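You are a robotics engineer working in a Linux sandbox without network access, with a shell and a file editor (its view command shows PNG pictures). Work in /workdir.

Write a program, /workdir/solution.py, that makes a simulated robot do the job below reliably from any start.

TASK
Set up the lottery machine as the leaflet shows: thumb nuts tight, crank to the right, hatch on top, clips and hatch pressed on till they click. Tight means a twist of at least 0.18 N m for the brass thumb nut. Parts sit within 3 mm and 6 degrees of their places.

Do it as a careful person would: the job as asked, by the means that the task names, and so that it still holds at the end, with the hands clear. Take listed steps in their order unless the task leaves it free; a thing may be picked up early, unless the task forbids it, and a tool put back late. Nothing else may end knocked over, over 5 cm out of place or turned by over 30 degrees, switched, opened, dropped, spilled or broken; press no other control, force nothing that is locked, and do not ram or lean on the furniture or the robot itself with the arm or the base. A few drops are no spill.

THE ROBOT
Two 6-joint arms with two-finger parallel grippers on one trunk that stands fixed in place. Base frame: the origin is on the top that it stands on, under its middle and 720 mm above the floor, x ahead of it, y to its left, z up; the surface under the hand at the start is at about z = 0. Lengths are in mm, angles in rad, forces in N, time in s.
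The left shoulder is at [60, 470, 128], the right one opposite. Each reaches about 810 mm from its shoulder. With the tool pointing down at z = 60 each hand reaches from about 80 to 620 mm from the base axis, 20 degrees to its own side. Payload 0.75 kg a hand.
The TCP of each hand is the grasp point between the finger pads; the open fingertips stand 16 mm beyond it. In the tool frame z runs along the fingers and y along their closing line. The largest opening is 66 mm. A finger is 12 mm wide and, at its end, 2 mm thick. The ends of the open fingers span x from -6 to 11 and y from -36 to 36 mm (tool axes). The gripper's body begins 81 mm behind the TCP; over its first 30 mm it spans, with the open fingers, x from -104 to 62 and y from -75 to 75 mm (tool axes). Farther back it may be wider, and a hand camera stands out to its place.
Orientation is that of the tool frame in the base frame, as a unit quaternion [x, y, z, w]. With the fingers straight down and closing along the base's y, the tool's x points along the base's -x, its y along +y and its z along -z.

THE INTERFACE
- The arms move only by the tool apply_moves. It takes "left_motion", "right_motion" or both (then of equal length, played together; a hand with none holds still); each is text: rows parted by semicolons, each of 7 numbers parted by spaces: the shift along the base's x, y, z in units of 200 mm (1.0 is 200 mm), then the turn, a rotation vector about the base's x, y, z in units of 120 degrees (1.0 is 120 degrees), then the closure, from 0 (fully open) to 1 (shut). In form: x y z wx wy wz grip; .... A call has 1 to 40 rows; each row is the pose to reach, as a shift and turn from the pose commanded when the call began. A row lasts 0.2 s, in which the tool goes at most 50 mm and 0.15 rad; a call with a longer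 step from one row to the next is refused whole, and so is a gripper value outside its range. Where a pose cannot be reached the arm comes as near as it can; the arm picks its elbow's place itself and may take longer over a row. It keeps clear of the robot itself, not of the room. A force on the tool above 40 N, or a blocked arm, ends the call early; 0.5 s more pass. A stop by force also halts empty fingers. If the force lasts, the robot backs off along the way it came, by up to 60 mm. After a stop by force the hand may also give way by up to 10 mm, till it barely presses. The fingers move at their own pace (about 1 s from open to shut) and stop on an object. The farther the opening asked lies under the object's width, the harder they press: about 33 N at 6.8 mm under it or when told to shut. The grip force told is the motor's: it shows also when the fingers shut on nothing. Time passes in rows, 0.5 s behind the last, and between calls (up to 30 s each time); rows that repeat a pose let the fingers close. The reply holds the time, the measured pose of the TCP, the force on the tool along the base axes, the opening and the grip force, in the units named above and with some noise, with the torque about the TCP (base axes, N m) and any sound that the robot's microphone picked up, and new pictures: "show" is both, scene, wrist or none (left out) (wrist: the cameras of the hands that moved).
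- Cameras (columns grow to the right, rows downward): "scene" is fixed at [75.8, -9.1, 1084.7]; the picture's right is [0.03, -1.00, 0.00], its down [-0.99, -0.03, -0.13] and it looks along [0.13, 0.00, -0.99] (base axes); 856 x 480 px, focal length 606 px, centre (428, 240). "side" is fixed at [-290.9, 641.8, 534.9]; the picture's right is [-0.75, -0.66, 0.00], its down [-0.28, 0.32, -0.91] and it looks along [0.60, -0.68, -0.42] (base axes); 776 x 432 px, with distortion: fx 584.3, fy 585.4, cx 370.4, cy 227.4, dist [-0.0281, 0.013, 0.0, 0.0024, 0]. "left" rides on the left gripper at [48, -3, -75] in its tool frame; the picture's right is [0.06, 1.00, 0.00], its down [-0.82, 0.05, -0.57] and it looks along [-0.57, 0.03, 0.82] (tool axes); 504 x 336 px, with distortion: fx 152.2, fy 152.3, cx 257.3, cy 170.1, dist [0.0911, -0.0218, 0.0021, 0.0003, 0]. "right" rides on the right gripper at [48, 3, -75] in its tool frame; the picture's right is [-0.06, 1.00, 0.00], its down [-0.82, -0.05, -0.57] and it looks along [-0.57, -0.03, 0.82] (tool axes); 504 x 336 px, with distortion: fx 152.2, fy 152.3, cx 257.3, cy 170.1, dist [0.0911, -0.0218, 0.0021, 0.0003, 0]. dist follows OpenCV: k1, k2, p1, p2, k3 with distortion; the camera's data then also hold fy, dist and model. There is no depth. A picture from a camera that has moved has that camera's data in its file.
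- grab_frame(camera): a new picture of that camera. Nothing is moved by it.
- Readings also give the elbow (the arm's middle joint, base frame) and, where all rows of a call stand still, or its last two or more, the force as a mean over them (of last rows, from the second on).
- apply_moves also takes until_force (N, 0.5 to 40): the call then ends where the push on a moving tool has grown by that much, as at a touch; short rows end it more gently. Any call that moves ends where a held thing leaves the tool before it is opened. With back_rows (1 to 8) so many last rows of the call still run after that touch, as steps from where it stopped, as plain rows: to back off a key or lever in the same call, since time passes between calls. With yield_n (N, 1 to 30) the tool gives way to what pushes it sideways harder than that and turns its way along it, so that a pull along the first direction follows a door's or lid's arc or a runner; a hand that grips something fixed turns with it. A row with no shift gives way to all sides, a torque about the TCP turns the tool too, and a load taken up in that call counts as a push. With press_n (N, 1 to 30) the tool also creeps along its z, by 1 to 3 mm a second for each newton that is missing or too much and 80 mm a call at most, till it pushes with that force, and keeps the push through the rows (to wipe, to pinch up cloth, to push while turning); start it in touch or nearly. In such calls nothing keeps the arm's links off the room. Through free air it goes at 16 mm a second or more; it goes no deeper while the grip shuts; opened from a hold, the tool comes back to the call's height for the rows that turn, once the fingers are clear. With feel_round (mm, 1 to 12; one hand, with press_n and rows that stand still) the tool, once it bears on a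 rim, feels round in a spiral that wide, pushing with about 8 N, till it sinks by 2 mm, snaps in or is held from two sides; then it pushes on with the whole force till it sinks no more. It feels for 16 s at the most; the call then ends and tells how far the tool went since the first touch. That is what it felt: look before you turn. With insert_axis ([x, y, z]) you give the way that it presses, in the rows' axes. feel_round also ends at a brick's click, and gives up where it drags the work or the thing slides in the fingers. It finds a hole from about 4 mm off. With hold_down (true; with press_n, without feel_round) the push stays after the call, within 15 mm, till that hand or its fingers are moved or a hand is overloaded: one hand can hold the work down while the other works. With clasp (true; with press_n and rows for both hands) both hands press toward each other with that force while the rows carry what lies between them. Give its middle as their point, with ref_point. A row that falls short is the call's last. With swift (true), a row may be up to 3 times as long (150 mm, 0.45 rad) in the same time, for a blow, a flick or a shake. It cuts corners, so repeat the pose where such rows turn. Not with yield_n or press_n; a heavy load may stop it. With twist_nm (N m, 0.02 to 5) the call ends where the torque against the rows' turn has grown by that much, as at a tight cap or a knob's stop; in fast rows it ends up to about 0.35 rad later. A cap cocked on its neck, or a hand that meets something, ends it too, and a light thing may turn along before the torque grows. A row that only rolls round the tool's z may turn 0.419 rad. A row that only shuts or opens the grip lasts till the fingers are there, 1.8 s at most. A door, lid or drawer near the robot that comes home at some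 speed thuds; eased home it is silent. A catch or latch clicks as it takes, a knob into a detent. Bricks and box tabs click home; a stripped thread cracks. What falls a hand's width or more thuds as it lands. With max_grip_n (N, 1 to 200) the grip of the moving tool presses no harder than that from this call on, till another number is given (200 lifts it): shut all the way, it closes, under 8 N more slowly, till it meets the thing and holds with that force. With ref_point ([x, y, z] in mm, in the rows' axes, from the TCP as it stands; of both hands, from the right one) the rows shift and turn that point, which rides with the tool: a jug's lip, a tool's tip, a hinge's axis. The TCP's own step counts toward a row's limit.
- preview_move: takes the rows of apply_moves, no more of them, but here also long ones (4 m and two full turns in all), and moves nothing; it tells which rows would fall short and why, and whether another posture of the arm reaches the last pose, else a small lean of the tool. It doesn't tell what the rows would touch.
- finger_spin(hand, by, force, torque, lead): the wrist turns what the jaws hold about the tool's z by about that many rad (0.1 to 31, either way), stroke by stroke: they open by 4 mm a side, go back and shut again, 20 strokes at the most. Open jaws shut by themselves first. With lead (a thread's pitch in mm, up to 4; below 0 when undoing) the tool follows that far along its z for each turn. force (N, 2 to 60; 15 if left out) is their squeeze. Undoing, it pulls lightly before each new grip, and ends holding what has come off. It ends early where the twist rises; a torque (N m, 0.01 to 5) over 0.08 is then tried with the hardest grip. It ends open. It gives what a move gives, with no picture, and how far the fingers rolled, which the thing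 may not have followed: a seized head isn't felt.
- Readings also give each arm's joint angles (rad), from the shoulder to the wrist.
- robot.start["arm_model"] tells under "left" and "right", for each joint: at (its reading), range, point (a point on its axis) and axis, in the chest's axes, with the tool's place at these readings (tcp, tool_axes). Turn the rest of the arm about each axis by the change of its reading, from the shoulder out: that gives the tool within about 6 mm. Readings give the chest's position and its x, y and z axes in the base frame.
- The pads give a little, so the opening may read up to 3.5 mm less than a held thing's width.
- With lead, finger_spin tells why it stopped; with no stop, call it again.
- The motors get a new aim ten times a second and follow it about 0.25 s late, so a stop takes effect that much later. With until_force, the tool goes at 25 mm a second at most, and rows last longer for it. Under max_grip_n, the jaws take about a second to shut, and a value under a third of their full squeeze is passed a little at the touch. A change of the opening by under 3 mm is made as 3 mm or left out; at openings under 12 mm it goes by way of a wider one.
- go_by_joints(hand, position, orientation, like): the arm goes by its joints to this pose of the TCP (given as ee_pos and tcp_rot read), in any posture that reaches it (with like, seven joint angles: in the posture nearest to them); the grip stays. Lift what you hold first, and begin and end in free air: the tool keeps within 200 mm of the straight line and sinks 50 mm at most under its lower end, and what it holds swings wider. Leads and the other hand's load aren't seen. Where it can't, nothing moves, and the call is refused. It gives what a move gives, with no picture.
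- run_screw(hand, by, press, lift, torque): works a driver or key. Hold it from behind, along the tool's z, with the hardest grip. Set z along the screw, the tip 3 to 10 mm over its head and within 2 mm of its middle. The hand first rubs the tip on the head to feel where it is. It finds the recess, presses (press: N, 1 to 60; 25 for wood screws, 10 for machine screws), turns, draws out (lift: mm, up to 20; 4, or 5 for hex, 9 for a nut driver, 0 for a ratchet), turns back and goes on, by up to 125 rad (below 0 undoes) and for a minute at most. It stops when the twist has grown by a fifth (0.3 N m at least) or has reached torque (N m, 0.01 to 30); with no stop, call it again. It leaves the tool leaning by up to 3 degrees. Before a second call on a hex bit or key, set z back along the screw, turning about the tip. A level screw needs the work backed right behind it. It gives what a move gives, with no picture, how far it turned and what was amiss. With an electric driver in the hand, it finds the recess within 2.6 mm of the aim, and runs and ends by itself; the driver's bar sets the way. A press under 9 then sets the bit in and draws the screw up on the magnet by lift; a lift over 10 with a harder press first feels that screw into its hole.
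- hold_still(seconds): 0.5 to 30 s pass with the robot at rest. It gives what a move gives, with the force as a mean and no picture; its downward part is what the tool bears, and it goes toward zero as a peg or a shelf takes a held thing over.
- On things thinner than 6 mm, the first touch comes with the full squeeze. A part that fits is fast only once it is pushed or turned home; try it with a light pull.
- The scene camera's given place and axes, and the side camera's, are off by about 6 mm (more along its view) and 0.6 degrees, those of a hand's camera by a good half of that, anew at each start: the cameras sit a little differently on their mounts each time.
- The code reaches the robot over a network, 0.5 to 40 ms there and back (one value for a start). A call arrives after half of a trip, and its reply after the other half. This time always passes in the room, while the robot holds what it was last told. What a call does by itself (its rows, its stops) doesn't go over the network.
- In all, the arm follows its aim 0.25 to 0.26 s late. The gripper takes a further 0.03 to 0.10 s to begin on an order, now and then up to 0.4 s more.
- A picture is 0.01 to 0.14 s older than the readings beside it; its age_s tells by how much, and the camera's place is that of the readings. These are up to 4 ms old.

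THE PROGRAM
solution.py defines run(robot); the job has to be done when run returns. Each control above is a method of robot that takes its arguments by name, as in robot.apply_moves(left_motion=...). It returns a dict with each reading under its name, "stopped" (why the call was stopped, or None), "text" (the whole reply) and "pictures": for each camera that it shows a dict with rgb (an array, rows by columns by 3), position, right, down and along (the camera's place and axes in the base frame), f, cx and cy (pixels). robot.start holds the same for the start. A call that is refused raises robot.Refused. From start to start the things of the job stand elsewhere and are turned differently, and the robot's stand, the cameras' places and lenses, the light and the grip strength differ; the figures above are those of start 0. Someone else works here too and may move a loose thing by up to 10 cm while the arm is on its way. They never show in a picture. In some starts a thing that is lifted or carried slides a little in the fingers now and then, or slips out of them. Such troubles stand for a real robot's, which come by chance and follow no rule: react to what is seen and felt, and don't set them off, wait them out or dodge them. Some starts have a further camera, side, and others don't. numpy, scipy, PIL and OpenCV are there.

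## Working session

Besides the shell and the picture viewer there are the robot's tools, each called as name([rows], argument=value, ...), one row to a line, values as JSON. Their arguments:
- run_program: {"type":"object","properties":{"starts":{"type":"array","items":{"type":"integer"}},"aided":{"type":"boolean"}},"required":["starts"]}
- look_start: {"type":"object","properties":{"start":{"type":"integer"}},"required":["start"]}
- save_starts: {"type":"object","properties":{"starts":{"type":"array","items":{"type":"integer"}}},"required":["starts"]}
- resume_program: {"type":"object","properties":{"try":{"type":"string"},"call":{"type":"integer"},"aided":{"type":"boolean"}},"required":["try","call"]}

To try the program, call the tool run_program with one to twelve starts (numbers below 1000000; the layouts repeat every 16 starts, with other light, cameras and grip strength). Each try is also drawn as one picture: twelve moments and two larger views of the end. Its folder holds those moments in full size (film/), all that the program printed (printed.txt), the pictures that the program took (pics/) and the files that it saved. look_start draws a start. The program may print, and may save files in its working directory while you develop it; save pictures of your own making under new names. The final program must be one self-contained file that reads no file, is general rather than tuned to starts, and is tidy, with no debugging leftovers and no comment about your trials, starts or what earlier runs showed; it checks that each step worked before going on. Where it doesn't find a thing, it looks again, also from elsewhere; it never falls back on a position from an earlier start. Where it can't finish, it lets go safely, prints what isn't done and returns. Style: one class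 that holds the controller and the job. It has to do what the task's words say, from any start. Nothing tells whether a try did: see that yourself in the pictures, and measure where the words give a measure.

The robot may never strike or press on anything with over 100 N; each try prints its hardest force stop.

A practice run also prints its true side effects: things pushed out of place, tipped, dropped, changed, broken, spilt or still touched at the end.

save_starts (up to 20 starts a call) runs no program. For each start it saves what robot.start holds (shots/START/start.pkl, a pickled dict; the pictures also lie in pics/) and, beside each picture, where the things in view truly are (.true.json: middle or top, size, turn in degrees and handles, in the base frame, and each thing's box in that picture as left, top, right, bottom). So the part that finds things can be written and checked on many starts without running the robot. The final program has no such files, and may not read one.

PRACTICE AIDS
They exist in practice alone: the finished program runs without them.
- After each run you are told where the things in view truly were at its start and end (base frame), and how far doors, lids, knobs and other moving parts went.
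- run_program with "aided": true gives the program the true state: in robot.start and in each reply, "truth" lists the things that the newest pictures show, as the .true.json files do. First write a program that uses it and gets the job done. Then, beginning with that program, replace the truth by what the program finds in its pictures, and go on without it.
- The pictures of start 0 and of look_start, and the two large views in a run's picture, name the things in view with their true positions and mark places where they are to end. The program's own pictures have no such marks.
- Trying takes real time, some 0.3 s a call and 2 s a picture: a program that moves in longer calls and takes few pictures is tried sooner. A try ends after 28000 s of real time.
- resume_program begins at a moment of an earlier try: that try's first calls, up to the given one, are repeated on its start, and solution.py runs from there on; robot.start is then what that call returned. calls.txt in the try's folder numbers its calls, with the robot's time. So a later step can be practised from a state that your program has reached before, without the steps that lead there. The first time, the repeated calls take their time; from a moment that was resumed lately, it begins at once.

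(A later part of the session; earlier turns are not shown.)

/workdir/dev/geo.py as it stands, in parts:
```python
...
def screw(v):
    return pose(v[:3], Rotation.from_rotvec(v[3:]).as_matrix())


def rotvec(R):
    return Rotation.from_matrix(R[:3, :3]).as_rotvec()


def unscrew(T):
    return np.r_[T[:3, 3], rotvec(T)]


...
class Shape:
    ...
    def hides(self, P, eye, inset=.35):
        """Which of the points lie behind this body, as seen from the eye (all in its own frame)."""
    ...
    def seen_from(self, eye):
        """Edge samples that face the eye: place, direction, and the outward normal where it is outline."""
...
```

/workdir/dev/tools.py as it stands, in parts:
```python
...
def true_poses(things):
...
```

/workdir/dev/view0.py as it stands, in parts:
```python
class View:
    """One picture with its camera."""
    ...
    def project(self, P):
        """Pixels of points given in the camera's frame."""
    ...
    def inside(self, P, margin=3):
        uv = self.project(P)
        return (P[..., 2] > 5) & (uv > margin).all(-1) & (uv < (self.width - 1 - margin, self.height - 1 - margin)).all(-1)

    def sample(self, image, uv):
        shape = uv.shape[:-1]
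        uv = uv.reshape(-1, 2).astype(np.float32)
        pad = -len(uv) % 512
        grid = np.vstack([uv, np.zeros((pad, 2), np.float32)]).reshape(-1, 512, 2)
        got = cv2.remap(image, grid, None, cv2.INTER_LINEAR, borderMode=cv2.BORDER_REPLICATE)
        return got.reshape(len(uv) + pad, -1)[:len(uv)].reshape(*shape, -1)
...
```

View /workdir/tmp/m.png

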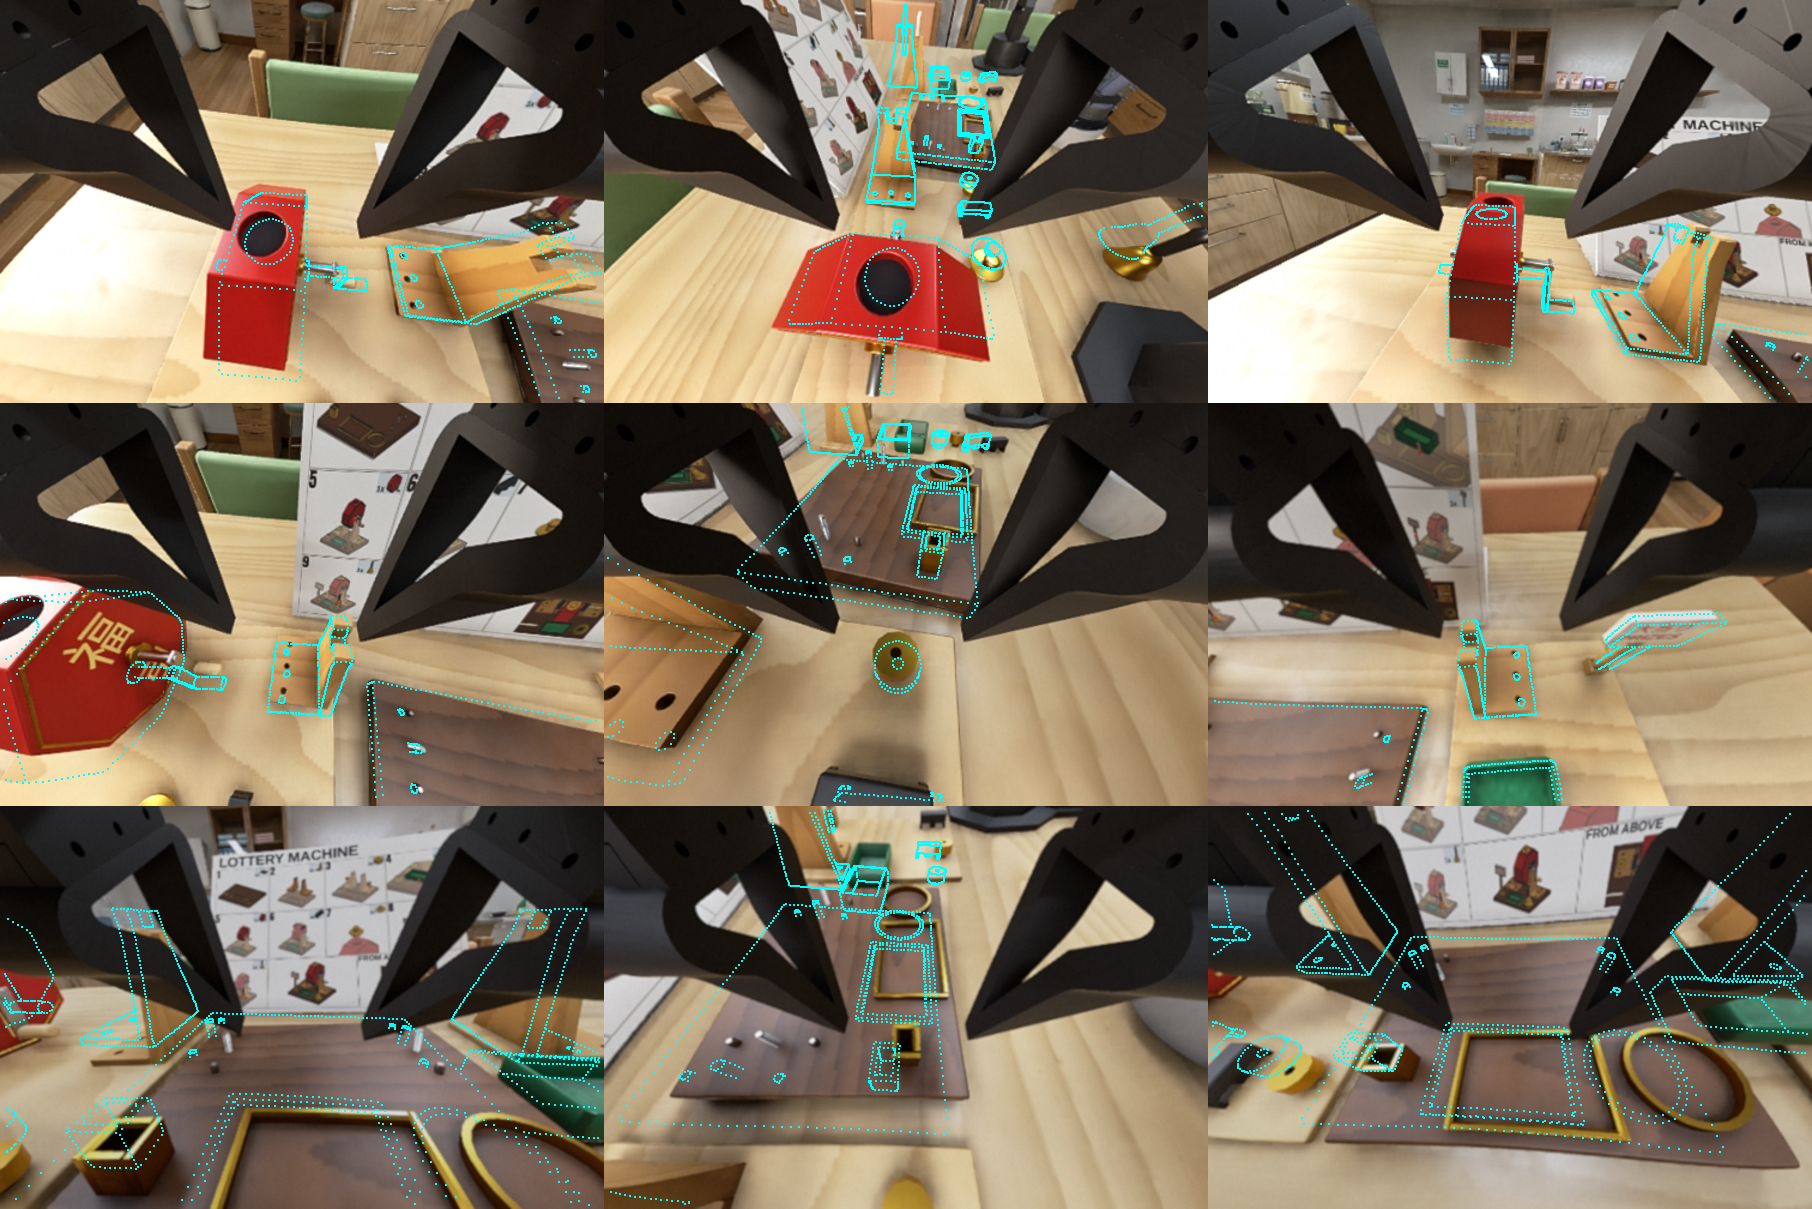

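```bash
cd /workdir; cat > dev/fit0.py <<'EOF'
class Body:
    def __init__(self, shape, T, info=None):
        self.shape, self.T, self.info = shape, T, info
def spread(*s):
    s = np.array(s, float); s[3:] = np.radians(s[3:])
    return np.diag(1 / s ** 2)
def edges_of(v, body, others, mask=None):
    C = inv(v.T) @ body.T
    P, D, O = body.shape.seen_from(inv(C)[:3, 3])
    Pc = put(C, P); keep = v.inside(Pc)
    if mask is not None:
        uv = v.project(Pc[keep]).round().astype(int); keep[keep] = ~mask[uv[:, 1], uv[:, 0]]
    for o in others:
        if o is not body and keep.any():
            B = inv(o.T)
            keep[keep] = ~o.shape.hides(put(B @ body.T, P[keep]), put(B, v.T[:3, 3]))
    return P[keep], D[keep], O[keep]
def lines_of(v, C, P, D):
    Pc = put(C, P); uv = v.project(Pc)
    J = np.stack([(v.project(Pc + .01 * e) - uv) / .01 for e in np.eye(3)], -1)
    t = np.einsum('nij,nj->ni', J, D @ C[:3, :3].T)
    size = np.linalg.norm(t, axis=1)
    n = np.c_[-t[:, 1], t[:, 0]] / np.maximum(size, 1e-6)[:, None]
    return Pc, uv, n, np.einsum('ni,nij->nj', n, J), size
def seek(v, uv, n, reach):
    step = .5 if reach <= 6 else 1.
    s = np.arange(-reach - 2, reach + 2.01, step)
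    t = np.c_[n[:, 1], -n[:, 0]]
    prof = sum(v.sample(v.tone, uv[:, None] + s[None, :, None] * n[:, None] + k * t[:, None]) for k in (-1, 0, 1)) / 3
    k = int(1 / step) if step == 1 else 1
    g = np.linalg.norm(prof[:, 2 * k:] - prof[:, :-2 * k], axis=2) / (2 * k * step); s = s[k:-k]
    peak = (g[:, 1:-1] >= g[:, :-2]) & (g[:, 1:-1] > g[:, 2:])
    strength = g[:, 1:-1] ** 2 / (g[:, 1:-1] ** 2 + 12. ** 2)
    score = peak * strength * np.exp(-.5 * (s[1:-1] / (reach * .6)) ** 2)
    i = score.argmax(1); r = np.arange(len(uv))
    a, b, c = g[r, i], g[r, i + 1], g[r, i + 2]
    return s[i + 1] + step * np.clip(.5 * (a - c) / np.minimum(a - 2 * b + c, -1e-6), -1, 1), strength[r, i] * (score[r, i] > 0)
def fit(v, bodies, cam_info, reaches=(12, 8, 5, 3, 2, 2), mask=None, T0=None, sigma=1.):
    free = [b for b in bodies if b.info is not None]
    start = [v.T.copy() if T0 is None else T0] + [b.T.copy() for b in free]
    infos = [cam_info] + [b.info for b in free]
    for reach in reaches:
        Js, rs, ws, own = [], [], [], []
        for b in bodies:
            P, D, O = edges_of(v, b, bodies, mask)
            if len(P) < 3: continue
            C = inv(v.T) @ b.T
            Pc, uv, n, g, size = lines_of(v, C, P, D)
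            d, w = seek(v, uv, n, reach)
            w = w * np.minimum(1, size * 3 / 2.5)
            J = np.zeros((len(P), 6 * len(infos)))
            J[:, :6] = -np.c_[g, np.cross(Pc, g)]
            if b.info is not None:
                k = 6 + 6 * free.index(b); go = g @ C[:3, :3]
                J[:, k:k + 6] = np.c_[go, np.cross(P, go)]
            Js.append(J); rs.append(d); ws.append(w)
        if not Js: return 0, 0, None
        J, r, w = np.vstack(Js), np.concatenate(rs), np.concatenate(ws)
        now = [v.T] + [b.T for b in free]
        off = np.concatenate([unscrew(inv(a) @ b) for a, b in zip(start, now)])
        L = np.zeros((len(off), len(off)))
        for k, m in enumerate(infos): L[6 * k:6 * k + 6, 6 * k:6 * k + 6] = m
        x = np.zeros(len(off))
        for scale in np.array([.8, .5, .35, .25, .25]) * reach:
            e = r - J @ x
            W = w / (1 + (e / scale) ** 2) ** 2 / (sigma * max(1, reach / 2)) ** 2
            H = J.T @ (J * W[:, None]) + L
            x = np.linalg.solve(H, J.T @ (W * r) - L @ off)
        v.T = v.T @ screw(x[:6])
        for k, b in enumerate(free): b.T = b.T @ screw(x[6 + 6 * k:12 + 6 * k])
    e = r - J @ x
    return (w * np.exp(-.5 * (e / .6) ** 2)).sum() / len(w), len(w), H
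EOF
cat > dev/t2.py <<'EOF'
for f in ('geo','shapes0','view0','tools','fit0'): exec(open(f'/workdir/dev/{f}.py').read())
S={k:MK[k](**PAR[k]) for k in MK}
def load(run,st):
    tp=true_poses(json.load(open(f'/workdir/shots/{st}/pics/000_scene.true.json'))['things'])
    out=[]
    for n,f in enumerate(sorted(glob.glob(f'/workdir/runs/{run}/snap_*.pkl'))):
        d=pickle.load(open(f,'rb'))
        if d['cam'] in('left','right') and d['tag']!='grip': out.append(dict(run=run,n=n,hand=d['cam'],tag=d['tag'],reading=d['reading'],v=View(d['pictures'][d['cam']]),tp=tp))
    for h in ('left','right'):
        vs=[o for o in out if o['hand']==h]
        if not vs: continue
        m=np.percentile(np.array([o['v'].rgb.max(2) for o in vs]),80,axis=0)<120
        m[:130]=False
        m=cv2.dilate(m.astype(np.uint8),np.ones((9,9),np.uint8))>0
        for o in vs: o['mask']=m
    return out
if __name__=='__main__':
    rng=np.random.default_rng(0)
    data=load('004_start7',7)+load('005_start12',12)
    prev=np.eye(4); res={}
    for o in data:
        v=o['v']; bodies=[Body(S[k],T) for k,T,t in o['tp'] if not t['tilt'] and np.linalg.norm(T[:3,3]-v.given[:3,3])<450]
        best=None
        for k in range(14):
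            v.T=v.given@(prev if k%2==0 else np.eye(4))@screw(rng.normal(size=6)*[5,5,5,.04,.04,.03]*(k>1))
            sc,n,H=fit(v,bodies,spread(10,10,10,4,4,4),(20,14,9,5,3,2),o['mask'],v.given)
            if best is None or sc>best[0]: best=(sc,n,v.T.copy())
            if k>=3 and best[0]>.45: break
        v.T=best[2]; prev=inv(v.given)@v.T; res[o['run'],o['n']]=v.T
        E=v.T@inv(v.given)
        print(o['run'],o['n'],o['hand'],o['tag'],'%.2f'%best[0],best[1],v.T[:3,3]-v.given[:3,3],np.degrees(rotvec(E)),flush=True)
    pickle.dump(res,open('/workdir/tmp/camposes.pkl','wb'))
EOF
time python3 dev/t2.py
```

```text
004_start7 1 left drum 0.44 466 [ 4.05 -3.06 -2.29] [-1.66  1.8   3.38]
004_start7 2 left drum 0.38 751 [ 2.58 -5.4  -2.05] [-1.49  2.11  3.58]
004_start7 3 left drum 0.46 758 [ 1.06 -3.45 -3.8 ] [-1.74  2.39  3.42]
004_start7 4 left drum 0.40 816 [-1.12 -2.11 -4.28] [-1.56  2.03  3.34]
004_start7 5 left drum 0.38 701 [-0.67  0.22 -6.37] [-1.64  2.22  3.43]
004_start7 6 left drum 0.40 470 [-1.14  0.16 -0.5 ] [-1.88  1.95  2.39]
004_start7 7 left drum 0.46 535 [ 2.34 -5.48 -0.97] [-3.08  1.5   2.17]
004_start7 8 left drum 0.45 685 [ 4.79 -7.61 -2.89] [-4.22  0.2   1.8 ]
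004_start7 9 left drum 0.37 753 [ 2.03 -3.78 -5.66] [-1.96  2.3   3.93]
004_start7 10 left drum 0.44 411 [ 6.88  2.97 -3.04] [-0.89  1.83  4.28]
004_start7 11 left hatch 0.31 1396 [-3.4  -0.43 -4.78] [-1.1   2.17  3.46]
004_start7 12 left hatch 0.36 954 [-0.05 -4.61 -3.34] [-0.65  2.5   3.65]
004_start7 13 left hatch 0.44 897 [ 3.41 -1.64 -1.52] [-0.83  2.78  3.66]
004_start7 14 left hatch 0.22 846 [ 1.09 12.22 10.66] [-3.03  4.76  1.59]
004_start7 15 left hatch 0.32 962 [ 3.98 -7.37 -3.66] [-3.35  2.17  2.63]
004_start7 16 left clip 0.40 695 [-1.66  4.14 -4.5 ] [0.31 2.04 4.02]
004_start7 17 left clip 0.38 1025 [-1.16  3.06 -4.17] [-0.09  2.54  4.38]
004_start7 18 left clip 0.40 976 [ 0.36  0.33 -2.99] [-0.43  2.71  3.36]
004_start7 19 left clip 0.42 1062 [ 2.24 -0.27 -2.6 ] [-0.26  2.31  3.71]
004_start7 20 left clip 0.25 914 [ 3.75 12.63  0.3 ] [-3.73  0.6   2.68]
004_start7 21 left clip 0.37 1065 [ 2.13  0.01 -4.87] [-1.03  3.04  3.58]
004_start7 22 left nut 0.39 823 [-0.97  5.51 -5.76] [0.28 2.15 3.9 ]
004_start7 23 left nut 0.35 893 [-1.06  3.81 -3.89] [0.3  2.01 4.11]
004_start7 24 left nut 0.45 688 [ 0.76  0.08 -2.13] [0.75 2.27 4.07]
004_start7 25 left nut 0.44 818 [ 2.39 -0.4  -2.58] [0.66 2.01 4.03]
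004_start7 26 left nut 0.26 986 [ 5.39  6.14 -0.18] [-0.66  1.5   3.74]
004_start7 27 left nut 0.37 848 [ 7.59  2.02 -3.79] [-0.19  1.32  5.31]
004_start7 28 left upright 0.29 1410 [ 0.18  1.71 -6.75] [-0.51  2.85  2.95]
004_start7 29 left upright 0.33 844 [-1.95  0.3  -2.72] [-0.25  2.26  3.42]
004_start7 30 left upright 0.41 1147 [ 0.36 -0.75 -3.24] [-0.68  2.54  3.08]
004_start7 31 left upright 0.38 825 [ 3.03 -1.81 -2.69] [-0.45  2.51  3.46]
004_start7 32 left upright 0.40 766 [ 3.94  1.53 -1.99] [-0.72  2.34  3.28]
004_start7 33 left upright 0.45 701 [ 6.52  6.7  -3.11] [-0.78  0.93  4.06]
004_start7 34 left upright 0.45 668 [ 7.13  0.94 -8.3 ] [-0.41  1.23  5.03]
004_start7 35 right sign 0.50 232 [-2.11 -1.12  0.6 ] [ 0.35  0.2  -0.11]
004_start7 36 right sign 0.35 527 [-4.11 -1.82  3.77] [-0.17  0.06 -0.36]
004_start7 37 right sign 0.42 585 [-1.23 -4.58  0.98] [ 0.01  0.32 -0.14]
004_start7 38 right sign 0.30 968 [ 0.24 -4.76  2.88] [-0.34  0.04 -0.26]
004_start7 39 right sign 0.38 782 [-0.12 -7.03 -1.06] [ 0.24  0.06 -0.4 ]
004_start7 40 right sign 0.44 623 [-3.02 -4.25 -0.64] [ 0.03  0.25 -0.41]
004_start7 41 right sign 0.48 388 [-6.92 -0.33 -0.42] [ 0.17  0.03 -1.25]
004_start7 42 right sign 0.63 183 [-3.22 -1.56  3.43] [1.24 1.58 0.68]
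004_start7 43 right socket 0.27 820 [ 0.3  -5.25  2.23] [-0.21 -0.09  0.  ]
004_start7 44 right socket 0.37 628 [-0.25 -9.28 -4.15] [ 0.88  0.14 -0.46]
004_start7 45 right socket 0.40 598 [-1.48 -4.2  -1.62] [-0.15  0.06  0.07]
004_start7 46 right socket 0.55 307 [-3.33 -2.16  0.16] [-0.01  0.64 -0.28]
004_start7 47 right upright 0.35 644 [-1.78  0.78  1.31] [-0.14  0.17 -0.31]
004_start7 48 right upright 0.37 734 [-4.81  0.5   0.23] [-0.62 -0.28  0.01]
004_start7 49 right upright 0.36 1179 [-1.38 -3.8   1.27] [-0.27  0.24 -0.05]
004_start7 50 right upright 0.29 1246 [-0.54 -4.99  3.97] [-0.28 -0.29 -0.29]
004_start7 51 right upright 0.22 1202 [ 2.17 -1.09  2.93] [-0.48 -0.3   0.29]
004_start7 52 right upright 0.35 775 [ 3.   -3.5  -4.04] [ 0.29  0.5  -0.09]
004_start7 53 right upright 0.42 728 [-0.15 -6.68  0.36] [ 0.05 -0.09 -0.36]
004_start7 54 right upright 0.37 1090 [-1.64 -4.14 -1.52] [-0.19  0.11 -0.03]
004_start7 55 right upright 0.43 614 [-0.36  3.27  1.6 ] [-1.31  1.11 -0.83]
004_start7 56 right upright 0.48 546 [-0.95 -1.26  0.12] [ 0.39  0.6  -0.04]
004_start7 57 right dish 0.47 819 [-2.72  0.25  0.18] [-0.14  0.12 -0.15]
004_start7 58 right dish 0.39 704 [-5.57 -1.72 -0.41] [-0.47 -0.63  0.27]
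004_start7 59 right dish 0.44 898 [-3.68 -3.86  0.53] [-0.18 -0.35 -0.04]
004_start7 60 right dish 0.34 1413 [ 1.01 -3.58  1.46] [-0.63  0.16 -0.16]
004_start7 61 right dish 0.29 1354 [ 0.69 -4.47 -0.02] [-0.47  0.22 -0.07]
004_start7 62 right dish 0.38 901 [-1.25 -4.94  0.63] [-0.75  0.33  0.08]
004_start7 63 right dish 0.39 930 [-1.29 -4.87  0.56] [-0.87  0.39  0.15]
004_start7 64 right dish 0.40 640 [-1.59 -0.33 -0.9 ] [-0.05  0.43 -0.15]
004_start7 65 right clip 0.37 765 [-3.62  0.09  0.74] [-1.01 -0.04 -0.29]
004_start7 66 right clip 0.33 913 [-1.88 -3.27 -0.2 ] [-0.47 -0.08 -0.15]
004_start7 67 right clip 0.33 894 [-1.07 -4.01 -2.75] [-0.14 -0.79 -0.02]
004_start7 68 right clip 0.44 277 [ 4.27 -3.11  1.01] [-0.46  0.59  0.01]
004_start7 69 right clip 0.35 716 [-2.89 -5.77  0.83] [-0.72 -0.47 -2.42]
004_start7 70 right clip 0.29 1031 [ 0.43 -5.02  0.17] [-0.76  0.39 -0.03]
004_start7 71 right clip 0.27 1145 [ 0.03 -6.02 -0.63] [-0.55  0.28  0.16]
004_start7 72 right clip 0.29 1138 [-0.45 -5.07 -0.68] [-0.65  0.21 -0.01]
004_start7 73 right plinth 0.28 1128 [-0.33 -5.36 -0.35] [-0.61  0.28  0.03]
004_start7 74 right plinth 0.30 1335 [-0.41 -5.09  1.41] [-0.99  0.41  0.1 ]
004_start7 75 right plinth 0.30 1336 [-0.37 -5.29  1.89] [-1.03  0.44  0.15]
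004_start7 76 right plinth 0.30 1332 [-0.59 -4.88  0.8 ] [-0.94  0.4   0.1 ]
004_start7 77 right plinth 0.30 1327 [-0.39 -4.8   0.86] [-0.91  0.34  0.05]
004_start7 78 right plinth 0.31 1317 [-0.15 -5.16  1.08] [-0.91  0.46  0.13]
004_start7 79 right plinth 0.35 701 [-2.63 -5.27 -2.66] [ 0.09 -0.18 -0.09]
004_start7 80 right studR 0.45 466 [-1.75 -1.38  1.39] [-0.43  0.7  -0.17]
004_start7 81 right studR 0.45 489 [-2.25 -4.42  0.72] [-0.1   0.26 -0.05]
004_start7 82 right studR 0.41 648 [-2.59 -3.72  0.75] [-0.35 -0.07 -0.07]
004_start7 83 right studR 0.32 869 [-1.05 -4.97 -1.84] [-0.35  0.16  0.19]
004_start7 84 right front 0.44 727 [-3.9  -3.7   0.21] [0.04 0.08 0.18]
004_start7 85 right front 0.46 639 [-4.98 -3.25 -1.81] [-0.44 -0.66 -0.09]
004_start7 86 right front 0.38 751 [-3.43 -4.54 -1.22] [-0.2  -0.41  0.01]
004_start7 87 right front 0.32 1118 [-4.57 -5.77 -4.35] [ 0.46 -1.06 -0.29]
004_start7 88 right socket2 0.30 1201 [-3.59 -5.63 -3.65] [ 0.18 -0.66 -0.22]
005_start12 0 left plinth 0.29 615 [ 8.39  2.96 -6.44] [ 4.69 -0.62 -2.44]
005_start12 1 left plinth 0.26 1054 [ 5.64  6.69 -5.32] [ 4.29 -0.25 -2.75]
005_start12 2 left plinth 0.21 711 [ 6.36  9.   -0.44] [ 5.78 -0.38  0.03]
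005_start12 3 left plinth 0.24 927 [ 1.02  4.4  -3.32] [ 3.33 -3.04  0.79]
005_start12 4 left studL 0.17 866 [16.76 -3.87 -8.24] [-1.39  0.75 -0.99]
005_start12 5 left studL 0.37 921 [ 4.72  7.9  -2.58] [ 4.66 -1.55 -1.04]
005_start12 6 left studL 0.39 655 [ 4.12  6.   -4.26] [ 4.86 -0.64 -0.69]
005_start12 7 left socket 0.25 408 [ 5.3   7.24 -7.91] [ 0.54 -3.16 -0.11]
005_start12 8 left socket 0.32 1191 [10.73  8.9  -2.22] [ 3.9  -2.28 -1.67]
005_start12 9 left socket 0.22 806 [ 2.75 10.29  8.2 ] [ 5.9  -0.92 -0.38]
005_start12 10 left socket 0.16 962 [-1.98 -8.7  10.41] [ 1.33 -2.47 -2.17]
005_start12 11 left socket 0.21 948 [ 6.69  7.33 -5.7 ] [ 1.71 -6.89 -1.66]
005_start12 12 left socket 0.26 933 [11.11  8.05 -9.72] [ 3.84 -3.34 -2.63]
005_start12 13 left frame 0.37 1112 [ 7.75  7.98 -2.47] [ 3.81 -2.71 -0.47]
005_start12 14 left frame 0.35 893 [ 2.9   8.48 -5.33] [ 4.13 -3.34 -0.32]
005_start12 15 left frame 0.39 807 [ 1.6   8.76 -5.74] [ 4.42 -2.3  -0.91]
005_start12 16 left frame 0.19 904 [-6.39  6.91 -2.68] [ 3.97 -2.94 -2.04]
005_start12 17 left ring 0.30 660 [  4.57   7.02 -11.19] [ 2.91 -0.36 -4.25]
005_start12 18 left bell 0.40 405 [13.18  2.27 -0.78] [ 5.02 -0.92 -1.38]
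005_start12 19 left bell 0.28 515 [11.14  4.97 -9.59] [ 3.62 -0.4  -0.37]
005_start12 20 left bell 0.32 865 [ 6.16  8.66 -0.24] [ 5.12 -1.02 -1.01]
005_start12 21 left bell 0.20 610 [ 0.64 -0.26 -2.84] [5.28 2.82 0.69]
005_start12 22 left bell 0.17 946 [-6.94  5.56  4.51] [ 1.18 -4.69 -1.68]
005_start12 23 left bell 0.30 964 [18.    0.6  -0.35] [ 0.23 -4.91 -0.07]
005_start12 24 left bell 0.30 968 [17.9   1.72 -0.82] [ 0.18 -5.05 -0.08]
real	1m54.353s
user	1m53.571s
sys	0m0.331s
```

```bash
cd /workdir; ls; ls dev runs tmp | head -100; wc -l dev/*.py
```

```text
dev
pics
runs
shots
solution.py
start0
tmp
dev:
crop.py
dump.py
e1.py
e2.py
e3.py
fit0.py
geo.py
mont.py
shapes0.py
t1.py
t2.py
tools.py
view0.py
xlib.py

runs:
002_start7
003_start11
004_start7
005_start12

tmp:
camposes.pkl
m.png
m2.png
scenes0.png
scenes1.png
scenes2.png
scenes3.png
sides.png
v4
v5
    6 dev/crop.py
    8 dev/dump.py
   17 dev/e1.py
   28 dev/e2.py
   26 dev/e3.py
   72 dev/fit0.py
  174 dev/geo.py
   17 dev/mont.py
   98 dev/shapes0.py
    9 dev/t1.py
   32 dev/t2.py
   29 dev/tools.py
   34 dev/view0.py
   96 dev/xlib.py
  646 total
```

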